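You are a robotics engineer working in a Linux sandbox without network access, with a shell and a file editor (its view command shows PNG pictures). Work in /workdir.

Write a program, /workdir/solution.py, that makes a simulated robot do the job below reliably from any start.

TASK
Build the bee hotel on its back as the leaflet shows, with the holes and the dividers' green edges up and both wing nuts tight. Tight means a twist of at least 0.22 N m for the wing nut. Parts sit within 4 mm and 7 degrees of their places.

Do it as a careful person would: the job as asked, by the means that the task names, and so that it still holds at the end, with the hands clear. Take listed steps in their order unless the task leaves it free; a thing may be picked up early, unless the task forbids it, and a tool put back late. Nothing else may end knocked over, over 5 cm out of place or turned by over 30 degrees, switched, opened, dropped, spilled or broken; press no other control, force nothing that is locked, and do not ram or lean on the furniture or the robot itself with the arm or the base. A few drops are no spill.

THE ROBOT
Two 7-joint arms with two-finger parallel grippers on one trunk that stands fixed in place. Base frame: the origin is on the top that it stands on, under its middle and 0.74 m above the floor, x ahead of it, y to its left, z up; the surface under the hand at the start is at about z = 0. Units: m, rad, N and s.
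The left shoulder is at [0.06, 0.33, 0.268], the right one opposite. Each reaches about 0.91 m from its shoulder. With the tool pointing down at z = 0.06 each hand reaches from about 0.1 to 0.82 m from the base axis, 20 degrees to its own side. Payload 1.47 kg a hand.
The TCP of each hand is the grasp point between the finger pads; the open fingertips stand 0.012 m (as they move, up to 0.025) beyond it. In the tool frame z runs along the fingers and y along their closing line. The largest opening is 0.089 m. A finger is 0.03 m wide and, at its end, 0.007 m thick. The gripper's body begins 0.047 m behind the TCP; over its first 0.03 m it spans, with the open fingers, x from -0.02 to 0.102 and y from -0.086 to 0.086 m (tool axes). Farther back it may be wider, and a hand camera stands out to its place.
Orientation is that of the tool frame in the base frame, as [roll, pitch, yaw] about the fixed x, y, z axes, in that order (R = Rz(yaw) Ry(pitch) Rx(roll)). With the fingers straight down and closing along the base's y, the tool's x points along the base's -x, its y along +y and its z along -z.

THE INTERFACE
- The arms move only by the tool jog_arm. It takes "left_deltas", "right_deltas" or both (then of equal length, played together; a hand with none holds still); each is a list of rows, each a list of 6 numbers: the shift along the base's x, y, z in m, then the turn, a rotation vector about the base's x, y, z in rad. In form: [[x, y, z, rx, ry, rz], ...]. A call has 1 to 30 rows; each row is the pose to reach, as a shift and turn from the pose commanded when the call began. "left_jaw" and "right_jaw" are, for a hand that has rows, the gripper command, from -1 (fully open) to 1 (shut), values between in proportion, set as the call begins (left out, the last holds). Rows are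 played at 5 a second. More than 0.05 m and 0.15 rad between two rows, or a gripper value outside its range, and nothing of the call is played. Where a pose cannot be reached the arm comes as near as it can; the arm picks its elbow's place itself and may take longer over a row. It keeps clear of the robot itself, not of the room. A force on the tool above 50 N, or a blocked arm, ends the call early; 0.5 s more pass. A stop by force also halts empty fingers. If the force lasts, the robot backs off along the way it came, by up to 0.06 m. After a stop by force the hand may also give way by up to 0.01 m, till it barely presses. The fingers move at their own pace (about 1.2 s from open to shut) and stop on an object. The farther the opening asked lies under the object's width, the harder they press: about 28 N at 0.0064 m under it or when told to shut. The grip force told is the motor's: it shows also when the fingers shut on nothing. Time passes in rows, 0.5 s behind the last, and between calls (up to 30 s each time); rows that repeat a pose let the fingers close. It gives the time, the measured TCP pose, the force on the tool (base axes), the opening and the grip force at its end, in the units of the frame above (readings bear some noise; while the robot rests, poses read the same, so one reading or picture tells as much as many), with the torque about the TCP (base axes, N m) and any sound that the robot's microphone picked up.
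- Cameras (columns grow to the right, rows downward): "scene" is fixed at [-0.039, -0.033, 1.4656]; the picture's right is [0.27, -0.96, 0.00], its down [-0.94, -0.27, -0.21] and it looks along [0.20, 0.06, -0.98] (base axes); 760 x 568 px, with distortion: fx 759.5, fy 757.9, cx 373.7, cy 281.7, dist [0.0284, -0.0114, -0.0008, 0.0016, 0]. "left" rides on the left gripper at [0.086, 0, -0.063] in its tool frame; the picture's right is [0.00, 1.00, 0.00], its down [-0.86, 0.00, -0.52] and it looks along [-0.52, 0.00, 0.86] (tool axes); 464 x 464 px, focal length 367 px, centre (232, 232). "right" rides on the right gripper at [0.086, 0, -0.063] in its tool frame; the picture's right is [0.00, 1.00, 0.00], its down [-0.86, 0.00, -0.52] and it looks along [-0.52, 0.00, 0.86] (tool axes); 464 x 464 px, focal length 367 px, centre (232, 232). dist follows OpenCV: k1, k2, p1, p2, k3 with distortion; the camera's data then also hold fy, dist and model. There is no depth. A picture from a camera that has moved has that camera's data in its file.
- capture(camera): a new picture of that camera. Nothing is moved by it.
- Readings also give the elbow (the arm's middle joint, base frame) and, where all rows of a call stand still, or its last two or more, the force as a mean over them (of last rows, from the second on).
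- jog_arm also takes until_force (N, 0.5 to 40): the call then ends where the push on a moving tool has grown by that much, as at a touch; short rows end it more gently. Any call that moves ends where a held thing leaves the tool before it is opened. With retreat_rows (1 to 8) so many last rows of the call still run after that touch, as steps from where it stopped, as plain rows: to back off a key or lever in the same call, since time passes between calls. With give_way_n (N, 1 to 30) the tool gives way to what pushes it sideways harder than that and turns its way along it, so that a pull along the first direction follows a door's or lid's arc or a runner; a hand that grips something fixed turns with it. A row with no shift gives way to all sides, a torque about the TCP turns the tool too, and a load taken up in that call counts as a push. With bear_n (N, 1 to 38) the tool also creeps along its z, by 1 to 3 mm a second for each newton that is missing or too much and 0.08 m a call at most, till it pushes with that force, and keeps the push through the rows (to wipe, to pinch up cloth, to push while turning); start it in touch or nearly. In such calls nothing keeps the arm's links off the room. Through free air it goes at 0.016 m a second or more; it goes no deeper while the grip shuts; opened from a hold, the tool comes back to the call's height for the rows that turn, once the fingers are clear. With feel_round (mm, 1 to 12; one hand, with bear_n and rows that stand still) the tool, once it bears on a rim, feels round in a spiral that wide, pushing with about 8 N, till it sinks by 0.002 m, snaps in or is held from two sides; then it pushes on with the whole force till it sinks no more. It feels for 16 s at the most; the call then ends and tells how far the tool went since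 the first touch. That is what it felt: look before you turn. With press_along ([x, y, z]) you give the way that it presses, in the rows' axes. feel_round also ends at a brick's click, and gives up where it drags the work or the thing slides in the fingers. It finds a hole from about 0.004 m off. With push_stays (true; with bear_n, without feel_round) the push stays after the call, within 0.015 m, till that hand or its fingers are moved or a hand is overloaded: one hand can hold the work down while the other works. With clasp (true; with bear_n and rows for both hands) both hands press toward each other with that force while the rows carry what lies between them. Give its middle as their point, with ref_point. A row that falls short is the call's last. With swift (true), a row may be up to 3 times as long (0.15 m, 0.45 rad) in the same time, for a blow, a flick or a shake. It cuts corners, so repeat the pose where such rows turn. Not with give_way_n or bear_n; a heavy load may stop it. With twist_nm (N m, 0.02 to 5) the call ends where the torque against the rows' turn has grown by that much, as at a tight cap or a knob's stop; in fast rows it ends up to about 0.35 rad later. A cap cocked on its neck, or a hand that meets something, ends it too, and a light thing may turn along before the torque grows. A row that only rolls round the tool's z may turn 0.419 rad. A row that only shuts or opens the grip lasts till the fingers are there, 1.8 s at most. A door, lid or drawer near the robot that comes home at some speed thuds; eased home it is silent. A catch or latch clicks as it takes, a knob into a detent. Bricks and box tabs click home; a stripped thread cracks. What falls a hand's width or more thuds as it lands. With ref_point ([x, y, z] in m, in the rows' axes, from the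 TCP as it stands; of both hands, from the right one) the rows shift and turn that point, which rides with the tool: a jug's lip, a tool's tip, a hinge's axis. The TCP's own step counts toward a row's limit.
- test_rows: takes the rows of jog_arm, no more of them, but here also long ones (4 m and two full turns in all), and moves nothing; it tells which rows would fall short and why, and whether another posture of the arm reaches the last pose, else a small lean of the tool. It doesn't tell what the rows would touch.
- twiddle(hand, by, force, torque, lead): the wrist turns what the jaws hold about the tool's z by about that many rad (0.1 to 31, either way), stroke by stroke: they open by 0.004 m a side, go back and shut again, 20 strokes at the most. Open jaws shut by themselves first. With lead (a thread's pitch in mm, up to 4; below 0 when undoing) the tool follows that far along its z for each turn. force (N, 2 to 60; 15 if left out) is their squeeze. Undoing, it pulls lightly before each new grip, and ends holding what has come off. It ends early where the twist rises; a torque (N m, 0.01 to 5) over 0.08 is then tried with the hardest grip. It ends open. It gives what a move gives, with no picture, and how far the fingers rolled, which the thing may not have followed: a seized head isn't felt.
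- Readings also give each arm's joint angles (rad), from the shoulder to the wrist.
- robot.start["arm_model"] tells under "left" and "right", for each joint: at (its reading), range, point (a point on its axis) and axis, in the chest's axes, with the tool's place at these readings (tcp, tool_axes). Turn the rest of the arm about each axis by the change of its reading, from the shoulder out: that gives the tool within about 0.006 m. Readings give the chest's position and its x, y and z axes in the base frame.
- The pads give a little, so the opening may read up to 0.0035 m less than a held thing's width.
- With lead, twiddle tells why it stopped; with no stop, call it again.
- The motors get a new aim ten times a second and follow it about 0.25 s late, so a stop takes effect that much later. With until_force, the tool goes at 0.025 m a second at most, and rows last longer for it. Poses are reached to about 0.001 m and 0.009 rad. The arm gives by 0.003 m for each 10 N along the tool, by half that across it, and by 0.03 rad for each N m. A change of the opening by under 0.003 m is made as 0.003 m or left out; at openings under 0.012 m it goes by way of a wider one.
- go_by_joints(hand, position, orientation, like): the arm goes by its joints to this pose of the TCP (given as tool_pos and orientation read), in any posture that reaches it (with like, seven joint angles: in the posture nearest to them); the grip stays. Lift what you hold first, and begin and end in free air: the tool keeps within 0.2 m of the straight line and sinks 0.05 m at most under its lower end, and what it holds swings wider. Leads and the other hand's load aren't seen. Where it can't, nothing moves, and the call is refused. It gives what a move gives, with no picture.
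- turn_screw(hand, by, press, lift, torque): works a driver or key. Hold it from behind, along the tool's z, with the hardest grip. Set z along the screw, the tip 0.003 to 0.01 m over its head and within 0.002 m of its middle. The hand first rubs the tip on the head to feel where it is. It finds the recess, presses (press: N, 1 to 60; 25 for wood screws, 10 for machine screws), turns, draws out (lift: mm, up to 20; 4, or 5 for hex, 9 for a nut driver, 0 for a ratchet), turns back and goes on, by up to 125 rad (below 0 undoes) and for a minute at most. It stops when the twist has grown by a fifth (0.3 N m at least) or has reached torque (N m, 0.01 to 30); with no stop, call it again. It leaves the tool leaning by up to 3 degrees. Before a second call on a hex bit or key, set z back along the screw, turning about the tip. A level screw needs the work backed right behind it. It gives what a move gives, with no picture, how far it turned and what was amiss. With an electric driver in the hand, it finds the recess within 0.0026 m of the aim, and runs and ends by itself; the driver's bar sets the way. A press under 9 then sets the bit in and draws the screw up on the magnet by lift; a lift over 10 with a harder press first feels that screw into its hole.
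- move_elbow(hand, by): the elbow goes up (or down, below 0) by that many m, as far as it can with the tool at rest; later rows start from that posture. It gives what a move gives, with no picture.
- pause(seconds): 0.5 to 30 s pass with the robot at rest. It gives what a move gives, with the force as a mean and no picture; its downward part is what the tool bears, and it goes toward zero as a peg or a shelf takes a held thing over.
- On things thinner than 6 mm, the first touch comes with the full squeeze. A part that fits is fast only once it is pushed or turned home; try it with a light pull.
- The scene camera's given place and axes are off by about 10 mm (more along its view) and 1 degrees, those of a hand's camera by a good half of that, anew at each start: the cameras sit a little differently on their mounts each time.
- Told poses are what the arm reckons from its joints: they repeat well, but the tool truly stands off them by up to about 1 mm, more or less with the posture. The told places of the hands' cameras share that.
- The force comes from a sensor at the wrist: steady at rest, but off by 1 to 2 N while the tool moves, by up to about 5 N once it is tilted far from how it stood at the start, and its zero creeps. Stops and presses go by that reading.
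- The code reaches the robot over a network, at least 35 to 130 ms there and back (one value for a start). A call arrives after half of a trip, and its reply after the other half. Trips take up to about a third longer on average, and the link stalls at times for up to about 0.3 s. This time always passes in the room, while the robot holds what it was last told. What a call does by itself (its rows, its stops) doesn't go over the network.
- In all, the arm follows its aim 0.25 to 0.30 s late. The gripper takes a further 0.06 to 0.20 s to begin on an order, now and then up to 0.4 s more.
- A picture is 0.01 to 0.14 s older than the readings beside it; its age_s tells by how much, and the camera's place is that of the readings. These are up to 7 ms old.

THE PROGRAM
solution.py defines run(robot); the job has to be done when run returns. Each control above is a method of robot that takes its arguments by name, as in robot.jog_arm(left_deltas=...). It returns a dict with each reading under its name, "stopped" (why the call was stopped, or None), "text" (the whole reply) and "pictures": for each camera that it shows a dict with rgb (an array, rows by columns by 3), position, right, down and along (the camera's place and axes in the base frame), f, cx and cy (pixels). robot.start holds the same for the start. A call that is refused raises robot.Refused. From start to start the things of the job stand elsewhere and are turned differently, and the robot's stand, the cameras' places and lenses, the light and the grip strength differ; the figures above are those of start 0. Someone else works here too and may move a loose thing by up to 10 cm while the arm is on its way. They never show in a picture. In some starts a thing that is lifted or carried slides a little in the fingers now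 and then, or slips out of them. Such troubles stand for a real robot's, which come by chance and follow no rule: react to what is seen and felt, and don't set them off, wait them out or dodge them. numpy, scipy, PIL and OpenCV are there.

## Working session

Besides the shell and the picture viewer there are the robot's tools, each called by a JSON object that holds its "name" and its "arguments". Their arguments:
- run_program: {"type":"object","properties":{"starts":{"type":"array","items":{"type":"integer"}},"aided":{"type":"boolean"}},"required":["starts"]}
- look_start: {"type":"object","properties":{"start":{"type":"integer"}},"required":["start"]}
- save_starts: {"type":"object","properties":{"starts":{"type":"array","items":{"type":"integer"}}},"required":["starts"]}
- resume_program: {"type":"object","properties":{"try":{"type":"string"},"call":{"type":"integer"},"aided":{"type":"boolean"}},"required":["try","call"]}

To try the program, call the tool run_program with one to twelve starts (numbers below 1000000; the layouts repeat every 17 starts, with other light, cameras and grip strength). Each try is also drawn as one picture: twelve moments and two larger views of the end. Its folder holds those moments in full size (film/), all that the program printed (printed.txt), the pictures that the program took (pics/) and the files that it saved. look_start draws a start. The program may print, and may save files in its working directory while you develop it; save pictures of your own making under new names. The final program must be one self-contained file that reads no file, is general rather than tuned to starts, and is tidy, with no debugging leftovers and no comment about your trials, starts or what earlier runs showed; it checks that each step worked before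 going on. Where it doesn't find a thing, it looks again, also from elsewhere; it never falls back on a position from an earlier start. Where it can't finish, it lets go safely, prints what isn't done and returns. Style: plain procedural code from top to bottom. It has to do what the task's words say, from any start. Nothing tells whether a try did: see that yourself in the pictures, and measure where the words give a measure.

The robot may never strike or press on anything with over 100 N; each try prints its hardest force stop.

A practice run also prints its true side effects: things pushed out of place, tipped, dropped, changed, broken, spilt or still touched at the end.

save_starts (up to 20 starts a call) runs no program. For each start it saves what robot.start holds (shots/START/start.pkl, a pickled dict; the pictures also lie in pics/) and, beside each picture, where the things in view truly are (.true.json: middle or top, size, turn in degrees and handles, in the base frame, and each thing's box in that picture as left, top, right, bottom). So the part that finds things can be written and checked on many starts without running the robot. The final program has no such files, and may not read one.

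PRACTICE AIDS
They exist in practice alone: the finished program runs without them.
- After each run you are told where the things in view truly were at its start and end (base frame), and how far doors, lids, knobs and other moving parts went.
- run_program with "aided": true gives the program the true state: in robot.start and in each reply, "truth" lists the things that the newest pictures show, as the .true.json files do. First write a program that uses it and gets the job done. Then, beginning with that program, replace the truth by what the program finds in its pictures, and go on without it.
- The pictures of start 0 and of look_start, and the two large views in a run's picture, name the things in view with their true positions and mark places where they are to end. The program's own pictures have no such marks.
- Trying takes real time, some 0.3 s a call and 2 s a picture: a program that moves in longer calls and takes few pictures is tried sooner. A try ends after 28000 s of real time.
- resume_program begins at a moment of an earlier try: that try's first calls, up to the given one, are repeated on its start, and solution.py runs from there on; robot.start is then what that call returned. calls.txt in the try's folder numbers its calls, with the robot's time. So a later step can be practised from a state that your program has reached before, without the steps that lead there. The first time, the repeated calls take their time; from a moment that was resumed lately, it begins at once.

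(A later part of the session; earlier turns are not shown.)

```bash
cd /workdir && cat src/20_vision.py src/25_find.py
```

```text
# ---------------------------------------------------------------- pictures

def make_view(picture, hand, tool, width):
    """A hand's picture with the tool's pose; the camera's axes are told more finely than the tool's."""
    left, _, right = np.linalg.svd(np.array([picture['right'], picture['down'], picture['along']]).T)
    tool = rigid(tool[:3, 3])
    tool[:3, :3] = left @ right @ CAMERA[:3, :3].T
    image = cv2.GaussianBlur(picture['rgb'].astype(np.float32), (0, 0), 0.6)
    return {'image': image, 'hand': hand, 'tool': tool, 'width': width,
            'focal': picture['f'], 'centre': np.array([picture['cx'], picture['cy']]) - 0.5}


def camera_of(view):
    return view['tool'] @ state['mount'][view['hand']]


def project(view, points, camera=None):
    seen = apply(inverse(camera_of(view) if camera is None else camera), points)
    return view['centre'] + view['focal'] * seen[..., :2] / np.maximum(seen[..., 2:], 0.005)


def pixel_rays(view, pixels):
    camera = camera_of(view)
    pixels = (np.asarray(pixels, float) - view['centre']) / view['focal']
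    return camera[:3, 3], np.concatenate([pixels, np.ones_like(pixels[..., :1])], -1) @ camera[:3, :3].T


def on_level(view, pixels, z):
    origin, rays = pixel_rays(view, pixels)
    return origin + rays * (z - origin[2]) / np.minimum(rays[..., 2:], -0.02)


def sample(image, pixels):
    pixels = np.asarray(pixels, np.float32)
    return cv2.remap(image, pixels[..., 0], pixels[..., 1], cv2.INTER_LINEAR, borderMode=cv2.BORDER_REPLICATE)


def hidden(origin, points, solids):
    """Which points lie behind one of the solids, as seen from the origin."""
    result = np.zeros(len(points), bool)
    for planes in solids:
        height = planes[:, :3] @ origin + planes[:, 3] + 0.2 * MM
        slope = (points - origin) @ planes[:, :3].T
        share = -height / np.where(np.abs(slope) < 1e-12, 1e-12, slope)
        enter = np.max(np.where(slope <= -1e-12, share, 0), 1)
        leave = np.min(np.where(slope > -1e-12, share, 1), 1)
        result |= enter < leave
    return result


def in_sight(view, points, solids=(), border=3):
    pixels = project(view, points)
    size = np.array(view['image'].shape[1::-1])
    fingers = placed(finger_solids(view['width']), view['tool']) if view['width'] is not None else []
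    inside = np.all((pixels > border) & (pixels < size - 1 - border), 1)
    return inside & ~hidden(camera_of(view)[:3, 3], points, fingers + list(solids))


# ---------------------------------------------------------------- fitting shapes to edges

def edge_profiles(view, shape, pose, span, blockers):
    """Edge strength across each visible edge of the shape, in half pixels up to span to both sides."""
    points = apply(pose, shape['points'])
    keep = in_sight(view, points, placed(shape['solids'], pose) + list(blockers))
    pixels = project(view, points)
    along = project(view, apply(pose, shape['points'] + shape['tangents'] * MM)) - pixels
    length = np.linalg.norm(along, axis=1)
    keep &= length > 0.3 * np.median(length)
    if keep.sum() < 4:
        return None
    pixels, along = pixels[keep], along[keep] / length[keep, None]
    across = along[:, ::-1] * [1, -1]
    offsets = np.arange(-2 * span - 2, 2 * span + 3) / 2
    grid = pixels[:, None] + across[:, None] * offsets[None, :, None]
    colours = sum(sample(view['image'], grid + along[:, None] * s) for s in (-1, 0, 1)) / 3
    strength = np.linalg.norm(colours[:, 2:] - colours[:, :-2], axis=2)
    return {'view': view, 'index': np.flatnonzero(keep), 'points': shape['points'][keep], 'pixels': pixels,
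            'across': across, 'offsets': offsets[1:-1], 'strength': strength}


def pick_edges(profile, span):
    """Take the strong edge nearest to where each point is expected."""
    strength, offsets = profile['strength'], profile['offsets'][1:-1]
    before, here, after = strength[:, :-2], strength[:, 1:-1], strength[:, 2:]
    merit = np.where((here >= before) & (here > after), here, 0) * np.exp(-(offsets / span) ** 2)
    rows, best = np.arange(len(here)), merit.argmax(1)
    before, here, after = before[rows, best], here[rows, best], after[rows, best]
    profile['miss'] = offsets[best] + 0.25 * (after - before) / np.maximum(2 * here - before - after, 1e-6)
    profile['weight'] = np.clip((here - 3) / 15, 0, 1) * (merit[rows, best] > 0)
    profile['target'] = np.sum(profile['pixels'] * profile['across'], 1) + profile['miss']
    return profile


def edge_misses(profile, pose, camera=None):
    pixels = project(profile['view'], apply(pose, profile['points']), camera)
    return np.sum(pixels * profile['across'], 1) - profile['target']


def robust_step(misses, weights, scales, softness):
    """One robust least-squares solution; scales hold each unknown near zero."""
    count = len(scales)
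    start = misses(np.zeros(count))
    slopes = np.stack([(misses(step * 1e-5) - start) / 1e-5 for step in np.eye(count)], 1)
    change = np.zeros(count)
    for _ in range(8):
        weight = weights / (1 + ((start + slopes @ change) / softness) ** 2) ** 2
        normal = slopes.T @ (slopes * weight[:, None]) + np.diag(1 / np.asarray(scales) ** 2)
        change = -np.linalg.solve(normal, slopes.T @ (weight * start))
    return change


def nudged(pose, axes, amounts):
    """The pose shifted along (0 to 2) and turned about (3 to 5) its own axes."""
    change = np.zeros(6)
    change[list(axes)] = amounts
    return pose @ rigid(change[:3], change[3:])


def search_pose(view, shape, pose, ranges, blockers=()):
    """Try a grid of small changes, given as {axis: (reach, step)}, and keep the one whose edges match best."""
    outline = edge_profiles(view, shape, pose, 0, blockers)
    if outline is None:
        return pose
    steps = [np.arange(-round(reach / step), round(reach / step) + 1) * step for reach, step in ranges.values()]
    grid = np.zeros((np.prod([len(step) for step in steps]), 6))
    grid[:, list(ranges)] = np.stack(np.meshgrid(*steps), -1).reshape(-1, len(ranges))
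    dx, dy = (cv2.Sobel(view['image'], cv2.CV_32F, *order) / 8 for order in ((1, 0), (0, 1)))
    power = np.sum(dx * dx + dy * dy, 2) + 1e-6
    weight = np.tanh(np.maximum(np.sqrt(power) - 3, 0) / 20) / power
    directions = np.dstack([np.sum(dx * dx - dy * dy, 2) * weight, np.sum(2 * dx * dy, 2) * weight])
    step_in_pixels = ranges[0][1] * view['focal'] / norm(apply(pose, outline['points'].mean(0)) - camera_of(view)[:3, 3])
    directions = cv2.GaussianBlur(directions.astype(np.float32), (0, 0), max(0.8, 0.5 * step_in_pixels))
    x, y = outline['across'].T
    wanted, scores = np.c_[x * x - y * y, 2 * x * y], []
    for part in np.array_split(grid, len(grid) // 500 + 1):
        points = outline['points'] @ Rotation.from_rotvec(part[:, 3:]).as_matrix().transpose(0, 2, 1) + part[:, None, :3]
        scores.append(np.sum(sample(directions, project(view, apply(pose, points))) * wanted, (1, 2)))
    offset = np.sum((grid[:, list(ranges)] / [reach for reach, _ in ranges.values()]) ** 2, 1)
    return nudged(pose, range(6), grid[np.argmax(np.concatenate(scores) - 0.01 * offset)])


def fit_pose(view, shape, pose, axes, blockers=(), spans=(3, 2, 2), firm=()):
    """Refine the pose along the given axes, and a little along the firm ones. Also returns the share of points
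    that lie on an edge."""
    scales = [0.004 if a < 3 else 0.08 for a in axes] + [0.0001 if a < 3 else 0.001 for a in firm]
    axes, share = list(axes) + list(firm), 0.0
    for span in spans:
        profile = edge_profiles(view, shape, pose, span, blockers)
        if profile is None:
            return pose, 0.0
        weights = pick_edges(profile, span)['weight']
        change = robust_step(lambda change: edge_misses(profile, nudged(pose, axes, change)), weights, scales, span * 0.7)
        pose = nudged(pose, axes, change)
        share = float(np.sum(weights * (np.abs(edge_misses(profile, pose)) < 1.0)) / max(len(weights), 20))
    return pose, share


def calibrate_camera(views, case):
    """Find where the camera truly sits on its hand, from views of the case and of the open fingers."""
    if len(views) < 3:
        raise Trouble('the case cannot be seen from enough sides')
    hand = views[0]['hand']
    state['mount'][hand] = CAMERA
    fingers = fingers_shape(views[0]['width'])
    bare = [dict(view, tool=np.eye(4), width=None) for view in views]
    first = []
    for view in views:
        pose = search_pose(view, EMPTY_CASE, case, {0: (0.022, 0.002), 1: (0.022, 0.002), 2: (0.012, 0.004), 5: (0.06, 0.02)})
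        pose, share = fit_pose(view, EMPTY_CASE, pose, range(6), spans=(4, 3, 2))
        if share > 0.55:
            first.append(pick_edges(edge_profiles(view, EMPTY_CASE, pose, 2, ()), 2))
    if len(first) < 3:
        raise Trouble('the case is not seen well enough to check the %s camera' % hand)
    for softness, finger_span in ((20, 0), (6, 0), (2, 0), (2, 6), (2, 3), (1.5, 2)):
        on_case = first if softness > 2 else [pick_edges(edge_profiles(p['view'], EMPTY_CASE, case, 2, ()), 2) for p in first]
        on_fingers = [edge_profiles(view, fingers, np.eye(4), finger_span, ()) for view in bare if finger_span]
        on_fingers = [pick_edges(p, finger_span) for p in on_fingers if p is not None]
        slack = softness / max(finger_span, softness)

        def misses(change):
            mount = nudged(state['mount'][hand], range(6), change[:6])
            pose = nudged(case, (0, 1, 5), change[6:])
            return np.concatenate([edge_misses(p, pose, p['view']['tool'] @ mount) for p in on_case]
                                  + [edge_misses(p, np.eye(4), mount) * slack for p in on_fingers])

        weights = np.concatenate([p['weight'] for p in on_case] + [4 * p['weight'] for p in on_fingers])
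        change = robust_step(misses, weights, [0.01] * 3 + [0.02] * 3 + [0.02, 0.02, 0.1], softness)
        state['mount'][hand] = nudged(state['mount'][hand], range(6), change[:6])
        case = nudged(case, (0, 1, 5), change[6:])
    return case


# ---------------------------------------------------------------- finding things

def table_colour(view):
    """The colour of the bare table, which is darker than all that stands on it."""
    grid = np.stack(np.meshgrid(np.arange(0.05, 0.7, 0.008), np.arange(-0.58, 0.58, 0.008), [0.0]), -1).reshape(-1, 3)
    grid = grid[in_sight(view, grid)]
    if len(grid) < 50:
        return np.median(view['image'], (0, 1)) + 1
    colours = sample(view['image'], project(view, grid)[None])[0]
    order = np.argsort(colours.sum(1))
    return np.median(colours[order[len(order) // 10:len(order) * 4 // 10]], 0) + 1


def channel(view, name):
    """A picture of how red, green, light, papery, metallic or like wood each pixel is."""
    if 'balanced' not in view:
        table = table_colour(view)
        cast = state['cast'].get(view['hand'], table / table.mean())
        view['balanced'] = (view['image'] / cast / table.mean()).astype(np.float32)
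    red, green, blue = cv2.split(view['balanced'])
    light = (red + green + blue) / 3
    redness, yellowness = (red - green) / (red + green + 0.3), (green - blue) / (green + blue + 0.3)
    colourless = np.clip((0.16 - np.hypot(redness, yellowness)) / 0.07, 0, 1)
    if name == 'red':
        return np.clip((redness - 0.5 * yellowness - 0.07) / 0.08, 0, 1)
    if name == 'green':
        return np.clip((-redness - 0.03) / 0.06, 0, 1)
    if name == 'paper':
        return np.clip((light - 1.7) / 0.4, 0, 1) * colourless
    if name == 'metal':
        return np.clip((light - 1.25) / 0.6, 0, 1) * colourless
    if name == 'wood':
        return np.clip(np.maximum((redness + yellowness - 0.06) / 0.07, (light - 1.6) / 0.5), 0, 1)
    return light / 2


def edge_view(view, name, pose):
    """The picture in which this kind's edges show best. For dividers it is green against all else; the soft, dim
    edges of a fallen insert need more contrast and a coarser grain."""
    if name in DIVIDERS:
        balanced = view['image'] / state['cast'][view['hand']]
        return dict(view, image=np.repeat(balanced[..., 1:2] - balanced[..., :1], 3, 2).astype(np.float32))
    if name in FALLEN_INSERTS:
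        image = np.dstack([100 * np.log(channel(view, 'light') + 0.1), 40 * channel(view, 'wood')])
        size = int(len(image) * min(1, norm((camera_of(view) - pose)[:3, 3]) / 0.4))
        scale = size / len(image)
        return dict(view, image=cv2.resize(image, (size, size), interpolation=cv2.INTER_AREA),
                    focal=view['focal'] * scale, centre=(view['centre'] + 0.5) * scale - 0.5)
    return view


def templates(kind):
    """The kind's pattern at each turn: (yaw, mask, values with a mean of zero and a length of one)."""
    if 'templates' not in kind:
        kind['templates'] = []
        half = int(max(norm(p) for p in kind['pattern'][0][0]) / kind['pixel']) + 1
        size = 2 * half + 1
        for yaw in np.arange(kind['turns']) * kind['period'] / kind['turns']:
            fine = np.zeros((4 * size, 4 * size, 2), np.float32)
            for outline, value in kind['pattern']:
                corners = np.array(outline) @ flat(0, 0, yaw)[:2, :2].T / kind['pixel']
                cv2.fillPoly(fine, [np.rint(((corners + half) * 4 + 1.5) * 16).astype(np.int32)], (1, value), shift=4)
            cover, values = cv2.split(cv2.resize(fine, (size, size), interpolation=cv2.INTER_AREA))
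            mask = (cover > 0.9).astype(np.float32)
            values = cv2.GaussianBlur(values, (0, 0), 0.7) / (cv2.GaussianBlur(cover, (0, 0), 0.7) + 1e-6)
            values = (values - np.average(values, weights=mask)) * mask
            kind['templates'].append((yaw, mask, values / np.linalg.norm(values)))
    return kind['templates']


def matches(view, name, near, reach, foot):
    """Poses at which the picture looks like this kind of thing from above, as (score, pose), the best first."""
    kind = KINDS[name]
    level, pixel = foot + kind['level'], kind['pixel'] * MM
    blur = max(0.3, 0.4 * pixel * view['focal'] / (camera_of(view)[2, 3] - level))
    picture = cv2.GaussianBlur(channel(view, kind['channel']), (0, 0), blur)
    margin = len(templates(kind)[0][1]) * pixel / 2
    centre, extent = ((0.38, 0), (0.42, 0.68)) if near is None else (near[:2], reach + margin)
    spots = on_level(view, np.argwhere(picture[::2, ::2] > 0.7)[:, ::-1] * 2, level)[:, :2]
    spots = spots[np.all(np.abs(spots - centre) < extent, 1)]
    if len(spots) < 6:
        return []
    xs, ys = (np.arange(low - margin, high + margin, pixel) for low, high in zip(spots.min(0), spots.max(0)))
    grid = np.stack(np.meshgrid(xs, ys, [level]), -1)[:, :, 0]
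    coarse = grid[::4, ::4]
    seen = in_sight(view, coarse.reshape(-1, 3)).reshape(coarse.shape[:2]).astype(np.float32)
    plan = (sample(picture, project(view, grid)) * cv2.resize(seen, grid.shape[1::-1])).astype(np.float32)

    def correlate(a, b):
        return cv2.filter2D(a, -1, b, borderType=cv2.BORDER_CONSTANT)

    best, yaws = np.full(plan.shape, -1.0), np.zeros(plan.shape)
    for yaw, mask, values in templates(kind):
        if yaw == 0 or len(kind['pattern'][0][0]) == 4:
            spread = correlate(plan * plan, mask) - correlate(plan, mask) ** 2 / mask.sum()
            spread = np.sqrt(np.maximum(spread, 0) + mask.sum() * 0.07 ** 2)
        score = correlate(plan, values) / spread
        yaws[score > best] = yaw
        best = np.maximum(best, score)
    if near is not None:
        best[np.linalg.norm(grid[..., :2] - centre, axis=2) > reach] = -1
    found = []
    while best.max() > kind['least'][0] and len(found) < 14:
        at = np.unravel_index(best.argmax(), best.shape)
        found.append((float(best[at]), flat(*grid[at][:2], yaws[at], foot)))
        best[np.linalg.norm(grid - grid[at], axis=2) < 0.028] = -1
    return found


def things(*names):
    return [thing for thing in state['things'] if thing['kind'] in names]


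def bulk_of(some):
    return [solid for thing in some for solid in placed(KINDS[thing['kind']]['bulk'], thing['pose'])]


def forget(thing):
    state['things'] = [other for other in state['things'] if other is not thing]


def locate(view, name, pose, reach, step, blockers=()):
    """The upright pose near this one that fits the picture best, and the share of edges that fit."""
    view, shape = edge_view(view, name, pose), KINDS[name]['shape']
    pose = search_pose(view, shape, pose, {0: (reach, step), 1: (reach, step), 5: (0.075, 0.015)}, blockers)
    return fit_pose(view, shape, pose, (0, 1, 5), blockers)


def recognise(view, name, near=None, reach=0.13, foot=None):
    """Things of this kind in the picture, as (share of edges, kind, pose): by their pattern and then by their edges."""
    kind, found = KINDS[name], []
    larger = {'case', 'leaflet', 'guard', 'long divider'} - {name} if foot is None and name != 'case' else ()
    screens = bulk_of(things(*larger))
    if name in NUTS + FALLEN_INSERTS:
        screens += state['rack'] + bulk_of(things('short divider', *INSERTS, *(FALLEN_INSERTS if name in NUTS else ())))
    for score, pose in matches(view, name, near, reach, kind['foot'] if foot is None else foot):
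        if hidden(camera_of(view)[:3, 3], apply(pose, [(0, 0, kind['level'] - 3 * MM)]), screens)[0]:
            continue
        if name in DIVIDERS and state['rack'] and clearance([pose], np.zeros((1, 3)), state['rack']) > 0:
            pose = at_height(pose, 0)
        step, count = kind['pixel'] * MM / 2, int(kind['period'] / kind['turns'] / 0.3)
        pose, share = max((locate(view, name, pose @ flat(0, 0, 0.15 * i), 8 * step, step, screens)
                           for i in range(-count, count + 1)), key=lambda result: result[1])
        log('     seen', name, score, share, pose[:2, 3], yaw_of(pose))  #DEV
        if share > kind['least'][1] and all(norm((pose - other)[:2, 3]) > 0.02 for _, _, other in found):
            found.append((share, name, pose))
    return found


def nearest_turn(pose, like, period):
    """The same place, turned by whole periods to be nearest to a known pose."""
    turn = yaw_of(inverse(pose) @ like)
    return pose @ flat(0, 0, turn - wrap(turn, period))


def note(view, names, near=None, reach=0.13):
    """Enter what the picture shows in the list of loose things. Returns the things that were seen."""
    seen = []
    found = [match for name in names for match in recognise(view, name, near, reach)]
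    for _, name, pose in sorted(found, key=lambda match: -match[0] - 0.04 * (match[1] == 'lying nut') - (match[1] in INSERTS)):
        same = [thing for thing in things(*next((family for family in FAMILIES if name in family), [name]))
                if name in ('case', 'guard', 'long divider') or norm((thing['pose'] - pose)[:2, 3]) < 0.025]
        if not same:
            same = [{'kind': name, 'pose': pose}]
            state['things'] += same
        if not any(thing is same[0] for thing in seen):
            same[0].update(kind=name, pose=nearest_turn(pose, same[0]['pose'], KINDS[name]['period']))
            seen.append(same[0])
    return seen


def note_leaflet(views):
    """The leaflet leans away from the robot; take the lower edge above which most paper is seen."""
    sheet = np.array([(x, 0.587 * s, 0.81 * s) for x in np.linspace(-0.2, 0.2, 21) for s in np.linspace(0.02, 0.3, 10)])
    beside = np.array([(x, 0.587 * s, 0.81 * s) for x in (-0.24, -0.23, 0.23, 0.24) for s in np.linspace(0.02, 0.3, 20)])
    papers = [channel(view, 'paper') for view in views]

    def paper_at(points):
        values = [sample(paper, project(view, points)[None])[0][in_sight(view, points)] for view, paper in zip(views, papers)]
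        return np.concatenate(values + [[0]]).mean()

    poses = [pose for view in views for _, pose in matches(view, 'leaflet', np.array([0.55, 0]), 0.35, 0)
             if abs(wrap(yaw_of(pose) + PI / 2)) < 0.6]
    scores = [paper_at(apply(pose, sheet)) - paper_at(apply(pose, beside)) for pose in poses]
    log('   leaflet', max(scores + [0]))  #DEV
    if poses and max(scores) > 0.2:
        state['things'] = [thing for thing in state['things'] if thing['kind'] != 'leaflet']
        state['things'].append({'kind': 'leaflet', 'pose': poses[int(np.argmax(scores))]})
```

```bash
cd /workdir && cat src/30_motion.py src/40_plan.py
```

```text
# ---------------------------------------------------------------- moving

def call(name, **arguments):
    state['calls'] = state.get('calls', 0) + 1  #DEV
    try:
        reply = getattr(state['robot'], name)(**arguments)
    except state['robot'].Refused as refusal:
        log('   refused', name, str(refusal)[:150])  #DEV
        raise Refusal(str(refusal))
    if 'left_tool_pos' in reply:
        state['reading'] = reply
    if reply.get('truth'):  #DEV
        state['truth'] = reply['truth']  #DEV
    if reply.get('stopped'):  #DEV
        log('   stop:', reply['stopped'][:110])  #DEV
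    return reply


def measured(hand):
    pose = rigid(state['reading'][hand + '_tool_pos'])
    pose[:3, :3] = Rotation.from_euler('xyz', state['reading'][hand + '_orientation']).as_matrix()
    return pose


def opening(hand):
    return state['reading'][hand + '_width']


def force(hand):
    return np.array(state['reading'][hand + '_contact_force'])


def jaw_for(width):
    return float(np.clip(1 - 2 * width / FULL_OPENING, -1, 1))


def rows_for(hand, poses):
    """Absolute poses as rows: shifts and turns from the commanded pose."""
    start = state['aim'][hand]
    rows, before = [], np.zeros(3)
    for pose in poses:
        turn = turn_of(pose @ inverse(start))
        if norm(turn) > 1e-6:
            other = turn * (1 - 2 * PI / norm(turn))
            turn = min((turn, other), key=lambda t: norm(t - before))
        before = turn
        rows.append([float(v) for v in np.r_[pose[:3, 3] - start[:3, 3], turn]])
    return rows


def play(hand, poses, width=None, **options):
    """Run through the poses. Returns why the arm stopped, or None where it got to the end."""
    while poses:
        turns = np.cumsum([norm(turn_of(b @ inverse(a)))
                           for a, b in zip([state['aim'][hand]] + poses[:29], poses[:30])])
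        count = max(1, int(np.sum(turns < 3.2)))
        part, poses = poses[:count], poses[count:]
        arguments = dict(options, **{hand + '_deltas': rows_for(hand, part)})
        if width is not None:
            arguments[hand + '_jaw'] = jaw_for(width)
        stopped = call('jog_arm', **arguments)['stopped']
        miss = inverse(part[-1]) @ measured(hand)
        if not stopped and (norm(miss[:3, 3]) > 0.012 or norm(turn_of(miss)) > 0.06):
            stopped = 'fell short'
            log('   fell short', miss[:3, 3], turn_of(miss), state['reading'][hand + '_joint angles'])  #DEV
        if stopped or 'bear_n' in options or 'give_way_n' in options:
            state['aim'][hand] = measured(hand)
        else:
            state['aim'][hand] = part[-1]
        if stopped:
            return stopped
    return None


def line(start, end, step=0.04, turn_step=0.13):
    shift, turn = end[:3, 3] - start[:3, 3], turn_of(end @ inverse(start))
    count = int(max(1, np.ceil(norm(shift) / step), np.ceil(norm(turn) / turn_step)))
    poses = []
    for share in np.arange(1, count + 1) / count:
        pose = rigid(turn=turn * share) @ start
        pose[:3, 3] = start[:3, 3] + shift * share
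        poses.append(pose)
    return poses


def move(hand, end, step=0.03, rest=1, **options):
    return play(hand, line(state['aim'][hand], end, step) + [end] * rest, **options)


def set_opening(hand, width):
    """Open or shut the fingers where they are, and wait till they have stopped."""
    for _ in range(3):
        before = opening(hand)
        play(hand, [state['aim'][hand]], width=width)
        if abs(opening(hand) - before) < 0.5 * MM or abs(opening(hand) - width) < 1 * MM:
            break
    return opening(hand)


def wrist_roll(hand, pose):
    """How far the last joint stands from its middle at this pose, roughly."""
    lean, heading = lean_and_heading(pose)
    return wrap(heading - azimuth(hand, apply(pose, (0, 0, -0.247))))


def swing(hand, start, end, roll):
    """Poses from start to end that pass outside the arm's column and don't wind the wrist up."""
    (lean0, heading0), (lean1, heading1) = lean_and_heading(start), lean_and_heading(end)
    wrists = [apply(pose, (0, 0, -0.247)) for pose in (start, end)]
    wanted = wrist_roll(hand, end) - roll + azimuth(hand, wrists[1]) - azimuth(hand, wrists[0])
    turn = wanted + wrap(heading1 - heading0 - wanted)
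    nearest = min(0.3, radius(hand, start[:3, 3]), radius(hand, end[:3, 3]))
    count = int(max(1, np.ceil(norm(end[:3, 3] - start[:3, 3]) / 0.04),
                    np.ceil(np.hypot(turn, norm(lean1 - lean0)) / 0.13)))
    poses = [start]
    for share in np.arange(1, count + 1) / count:
        position = start[:3, 3] * (1 - share) + end[:3, 3] * share
        centre = SHOULDER[hand][:2]
        position[:2] = centre + (position[:2] - centre) * max(1, nearest / radius(hand, position))
        pose = rigid(position, lean0 * (1 - share) + lean1 * share) @ tool_pose((0, 0, 0), heading0 + turn * share)
        poses += line(poses[-1], pose, 0.048, 0.145)
    return poses[1:]


def present_roll(hand):
    joint = SIDE[hand] * state['reading'][hand + '_joint angles'][6]
    return joint + wrap(wrist_roll(hand, state['aim'][hand]) - joint)


def in_reach(hand, poses):
    """Ask the robot whether the arm can follow these poses from where it stands."""
    picked = sorted(set(np.linspace(0, len(poses) - 1, min(len(poses), 28)).round().astype(int)))
    rows = rows_for(hand, poses)
    try:
        reply = call('test_rows', **{hand + '_deltas': [rows[i] for i in picked]})
    except Refusal:
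        return False
    if 'fall short' in reply['text']:  #DEV
        log('   test:', poses[-1][:3, 3], reply['text'][reply['text'].find('('):][:130])  #DEV
    return 'fall short' not in reply['text']


def by_joints(hand, pose):
    """Go to a pose high in free air, in an easy posture."""
    like = [-SIDE[hand] * azimuth(hand, pose[:3, 3]), -0.2, 0, 1.9, 0, 1.4, SIDE[hand] * wrist_roll(hand, pose)]
    angles = Rotation.from_matrix(pose[:3, :3]).as_euler('xyz')
    try:
        stopped = call('go_by_joints', hand=hand, position=[float(v) for v in pose[:3, 3]],
                       orientation=[float(v) for v in angles], like=[float(v) for v in like])['stopped']
    except Refusal:
        return False
    state['aim'][hand] = measured(hand) if stopped else pose
    return not stopped


# ---------------------------------------------------------------- keeping clear

def lattice(xs, ys, zs):
    return np.stack(np.meshgrid(xs, ys, zs), -1).reshape(-1, 3) * MM


def hand_points(width):
    """Points on the outside of the hand, in the tool's frame."""
    half, tip = width / 2 / MM, fingertip(width) / MM
    parts = [lattice(np.linspace(20, 102, 8), np.linspace(-28, 28, 5), [-47]), lattice([102], [-28, 0, 28], [-65, -85, -105]),
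             lattice([-20, 20], np.linspace(-50, 50, 7), [-47]), lattice([-40, 40], [-55, 0, 55], [-77, -110, -150])]
    for s in (1, -1):
        parts += [lattice(np.linspace(-15.5, 15.5, 4), [s * half, s * (half + 8)], [tip, tip - 11]),
                  lattice(np.linspace(-17.5, 17.5, 4), s * (half + np.array([10, 20])), [tip - 22]),
                  lattice(np.linspace(-17.5, 17.5, 4), [s * (half + 36)], np.linspace(tip - 34, -75, 5))]
    parts += [np.array([(x, y, z) for x, y in ring(r, 10)]) * MM for r, z in ((48, -190), (70, -240), (70, -290))]
    return np.vstack(parts)


def held_points(hand):
    held = state['held']
    return apply(held['grip'], KINDS[held['kind']]['hull']) if held and held['hand'] == hand else np.zeros((0, 3))


def obstacles(*left_out):
    posts = [prism(circle(0, 0, 62, 12), 0, 90), prism(circle(0, 0, 35, 8), 0, 900)]
    posts += [prism(circle(60, y, r, 12), 0, z) for y in (330, -330) for r, z in ((64, 15), (50, 300))]
    return posts + state['rack'] + bulk_of([t for t in state['things'] if not any(t is other for other in left_out)])


def clearance(poses, points, solids):
    """The least room between the solids and points that ride through these poses."""
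    cloud = np.vstack([apply(pose, points) for pose in poses])
    return min(float((cloud @ planes[:, :3].T + planes[:, 3]).max(1).min()) for planes in solids)


def backed_off(pose, distance):
    """Back along the fingers, or straight up where the hand lies nearly level."""
    return shifted(pose, -pose[:3, 2] * distance if pose[2, 2] < -0.8 else (0, 0, distance))


def within_reach(hand, pose):
    """The pose, moved clear of both arms' shoulders and near enough to keep the elbow bent."""
    for side in (OTHER[hand], hand):
        wrist = apply(pose, (0, 0, -0.247)) - SHOULDER[side]
        most = 0.065 + np.sqrt(0.63 ** 2 - wrist[2] ** 2) if side == hand else np.inf
        pose = shifted(pose, np.r_[wrist[:2], 0] * (np.clip(norm(wrist[:2]), 0.27, most) / norm(wrist[:2]) - 1))
    return pose


def ways_to(hand, goal, lowest):
    """Poses that lead to the goal: straight, then higher and higher, then with the hand turning at a free spot."""
    start, roll = state['aim'][hand], present_roll(hand)
    for height in [z for z in (0, 0.2, 0.27, 0.33) if z >= lowest]:
        first, last = [within_reach(hand, backed_off(pose, height - pose[2, 3])) if pose[2, 3] < height else pose
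                       for pose in (start, goal)]
        yield [first] + swing(hand, first, last, roll) + [goal]
    rolls = np.clip([roll, wrist_roll(hand, last)], -2.8, 2.8)
    for x, y in ((0.36, 0.1), (0.4, 0.3), (0.34, -0.1)):
        spot = (x, y * SIDE[hand], 0.33)
        before, after = [tool_pose(spot, azimuth(hand, spot) + turn) for turn in rolls]
        yield ([first] + swing(hand, first, before, roll) + swing(hand, before, after, rolls[0])
               + swing(hand, after, last, rolls[1]) + [goal])


def route(hand, goal, lowest=0):
    """A way to the goal on which the hand and its load touch nothing, or None."""
    start, solids = state['aim'][hand], obstacles()
    points = np.vstack([hand_points(opening(hand)), held_points(hand)])
    at_ends = min(clearance([start], points, solids), clearance([goal], points, solids))
    best, best_room = None, min(0.012, at_ends) - 2 * MM
    for way in ways_to(hand, goal, lowest):
        poses = [start]
        for pose in way:
            if not np.allclose(pose, poses[-1], atol=1e-6):
                poses += line(poses[-1], pose, 0.049, 0.148)
        room = clearance([start] + [pose for a, b in zip(poses, poses[1:]) for pose in line(a, b, 0.02)], points, solids)
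        if room > best_room:
            best, best_room = poses[1:] + [goal], room + 2 * MM
        if room >= min(0.03, at_ends) - 2 * MM:
            break
    return best


def awkwardness(hand, pose):
    """A rough measure of how hard this pose is for the arm."""
    wrist, roll = apply(pose, (0, 0, -0.247)), abs(wrist_roll(hand, pose))
    own, other = radius(hand, wrist), radius(OTHER[hand], wrist)
    return (25 * max(0, 0.235 - own) + 50 * max(0, 0.19 - min(own, other)) + 12 * max(0, own - 0.6)
            + 30 * max(0, own - 0.66) + 0.1 * roll ** 2 + 2 * max(0, roll - 2.3))


def parking(hand):
    return tool_pose((0.25, 0.70 * SIDE[hand], 0.33), 1.1 * SIDE[hand])


def park(hand):
    """Take the arm out of the other's way, beside the table."""
    spot = parking(hand)
    if norm((state['aim'][hand] - spot)[:3, 3]) > 0.03:
        rise(hand)
        poses = route(hand, spot)
        if not (poses and in_reach(hand, poses) and not play(hand, poses)) and not by_joints(hand, spot):
            raise Trouble('the %s arm cannot get out of the way' % hand)


def rise(hand):
    if state['aim'][hand][2, 3] < 0.25:
        move(hand, within_reach(hand, backed_off(state['aim'][hand], 0.27 - state['aim'][hand][2, 3])), rest=0)


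def straighten(hand):
    """Bring the arm into an easy posture high over its own side of the table."""
    ready = tool_pose((0.34, 0.25 * SIDE[hand], 0.36), 0)
    if norm((state['aim'][hand] - ready)[:3, 3]) > 0.01:
        rise(hand)
        if state['aim'][hand][0, 3] > 0.38 and radius(hand, state['aim'][hand][:3, 3]) > 0.38:
            move(hand, shifted(state['aim'][hand], (0.36 - state['aim'][hand][0, 3], 0, 0.04)), rest=0)
        by_joints(hand, ready)


def twisted(hand):
    joints = state['reading'][hand + '_joint angles']
    return max(abs(joints[0]), abs(joints[2]), abs(joints[4])) > 2.2


def go_to_best(options):
    """Options are (cost, hand, poses, anything). Goes to the first pose of the cheapest one whose poses can all be
    reached, and returns that option; None where there is none."""
    options = sorted(options, key=lambda option: option[0])[:14]
    for second_round in (False, True):
        for option in options:
            _, hand, stations, _ = option
            park(OTHER[hand])
            if second_round or twisted(hand) and not state['held']:
                log('   NOTE straighten', hand, second_round, state['reading'][hand + '_joint angles'])  #DEV
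                straighten(hand)
            poses = route(hand, stations[0], 0.27 if second_round else 0)
            onward = [pose for a, b in zip(stations, stations[1:]) for pose in line(a, b)]
            if poses is None:  #DEV
                log('   no route', hand, stations[0][:3, 3])  #DEV
            if poses and in_reach(hand, poses + onward):
                stopped = play(hand, poses)
                if not stopped:
                    return option
                check_hold()
    return None


def check_hold():
    held = state['held']
    if held and opening(held['hand']) < held['width'] - 4 * MM:
        state.update({'held': None, 'last seen': measured(held['hand'])[:3, 3]})
        raise Trouble('the %s has slipped out of the fingers' % held['kind'])


# ---------------------------------------------------------------- looking

def look(hand):
    reply = call('capture', camera=hand)
    view = make_view(reply['pictures'][hand], hand, measured(hand), opening(hand))
    pickle.dump(dict(P=reply['pictures'][hand], truth=reply.get('truth'), tool=measured(hand), width=opening(hand), hand=hand, mount=state['mount'], cast=state['cast'], things=state['things'], held=state['held'], done=state['done']), open('v%03d_%s.pkl' % (state['calls'], hand), 'wb'))  #DEV
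    return view


def facing(point, distance, heading, tilt):
    """The tool pose from which the camera looks at a point."""
    pose = tool_pose((0, 0, 0), heading, tilt)
    return shifted(pose, np.asarray(point) - apply(pose @ CAMERA, (0, 0, distance)))


def views_from(hand, poses):
    """Pictures from those of the poses that can be reached."""
    park(OTHER[hand])
    for pose in poses:
        way = route(hand, pose)
        if way and in_reach(hand, way) and not play(hand, way, width=FULL_OPENING):
            yield look(hand)


def survey_poses(hand, places):
    return [tool_pose((x, y * SIDE[hand], z), heading * SIDE[hand], tilt) for x, y, z, heading, tilt in places]


FIRST_LOOKS = [(0.36, 0.42, 0.38, 0.2, 0.15), (0.46, 0.36, 0.38, 0, 0.45), (0.45, 0.08, 0.38, -0.2, 0.45),
               (0.34, 0.12, 0.38, -0.3, 0.1)]
MORE_LOOKS = [(0.2, 0.02, 0.33, -1.4, 0.35), (0.3, 0.2, 0.3, -0.9, 0.2), (0.26, 0.5, 0.33, 0.9, 0.2),
              (0.45, 0.5, 0.35, 1.2, 0.4), (0.55, 0.36, 0.38, 0, 0.6), (0.42, 0.2, 0.35, 1.3, 0.3),
              (0.36, -0.05, 0.36, -2.2, 0.3)]


def note_all(views, names):
    for group in (['case'], ['guard', 'long divider'], ('short divider',) + INSERTS, FALLEN_INSERTS, NUTS):
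        for view in views:
            note(view, [name for name in group if name in names])


def check_camera(hand, guess):
    """Look at the case from all sides to find the camera's true place. Returns the case's pose."""
    middle = apply(guess, (0, 0.016, 0.073))
    poses = [facing(middle, distance, azimuth(hand, middle) + turn, tilt) for distance, turn, tilt in
             ((0.27, -2, 0), (0.26, -0.7, 0.5), (0.27, 0, 0), (0.38, 0.7, 0.1), (0.27, 2, 0))]
    return calibrate_camera(list(views_from(hand, poses[::-SIDE[hand]])), guess)


def take_stock():
    """Look over the table with both hands, check each camera on the case, and list what is there."""
    for hand in sorted(HANDS, key=lambda hand: -abs(measured(hand)[1, 3])):
        if not by_joints(hand, parking(hand)):
            park(hand)
    unchecked = list(HANDS)
    for places in (FIRST_LOOKS, MORE_LOOKS, FIRST_LOOKS + MORE_LOOKS):
        views = []
        for hand in ('right', 'left'):
            own = list(views_from(hand, survey_poses(hand, places)))
            if hand not in state['cast']:
                state['cast'][hand] = np.median([colour / colour.mean() for colour in map(table_colour, own)], 0)
            views += own
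        note_leaflet(views)
        found = [match for view in views for match in matches(view, 'case', None, 0, 0)]
        try:
            if not found:
                raise Trouble('the case is nowhere to be seen')
            state['things'] = things('leaflet') + [{'kind': 'case', 'pose': max(found, key=lambda match: match[0])[1]}]
            while unchecked:
                things('case')[0]['pose'] = check_camera(unchecked[0], things('case')[0]['pose'])
                unchecked.pop(0)
            break
        except Trouble as trouble:
            log('   trouble', trouble)  #DEV
            reason = trouble
    else:
        raise reason
    note_leaflet(views)
    note_all(views, ('guard', 'lying nut') + DIVIDERS + INSERTS)
    state['rack'] = [placed([box(-48, 48, -20, 20, -6, 18)], thing['pose'])[0] for thing in things(*DIVIDERS)]
    log('stock', [(t['kind'], np.round(t['pose'][:2, 3], 3).tolist()) for t in state['things']])  #DEV


def search_for(names, wanted):
    """Look for things of these kinds: where one was seen last till enough are known, and elsewhere till one is."""
    near, rounds = state['last seen'], []
    first = min(HANDS, key=lambda hand: abs(state['aim'][hand][1, 3] if near is None else near[1] - SHOULDER[hand][1]))
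    if near is not None:
        spot = (near[0], near[1], 0.04)
        rounds = [(wanted, first, [facing(spot, 0.36, azimuth(first, spot) + turn, tilt)
                                   for turn, tilt in ((0, 0.3), (1.5, 0.1), (-1.5, 0.1))])]
    rounds += [(1, hand, survey_poses(hand, places)) for places in (FIRST_LOOKS, MORE_LOOKS) for hand in (first, OTHER[first])]
    for enough, hand, poses in rounds:
        for pose in poses:
            if len(things(*names)) < enough:
                note_all(list(views_from(hand, [pose])), names + (INSERTS if names[0] in INSERTS else ()))
    state['last seen'] = None
    if not things(*names):
        raise Lost('no %s is to be seen' % names[0])
```

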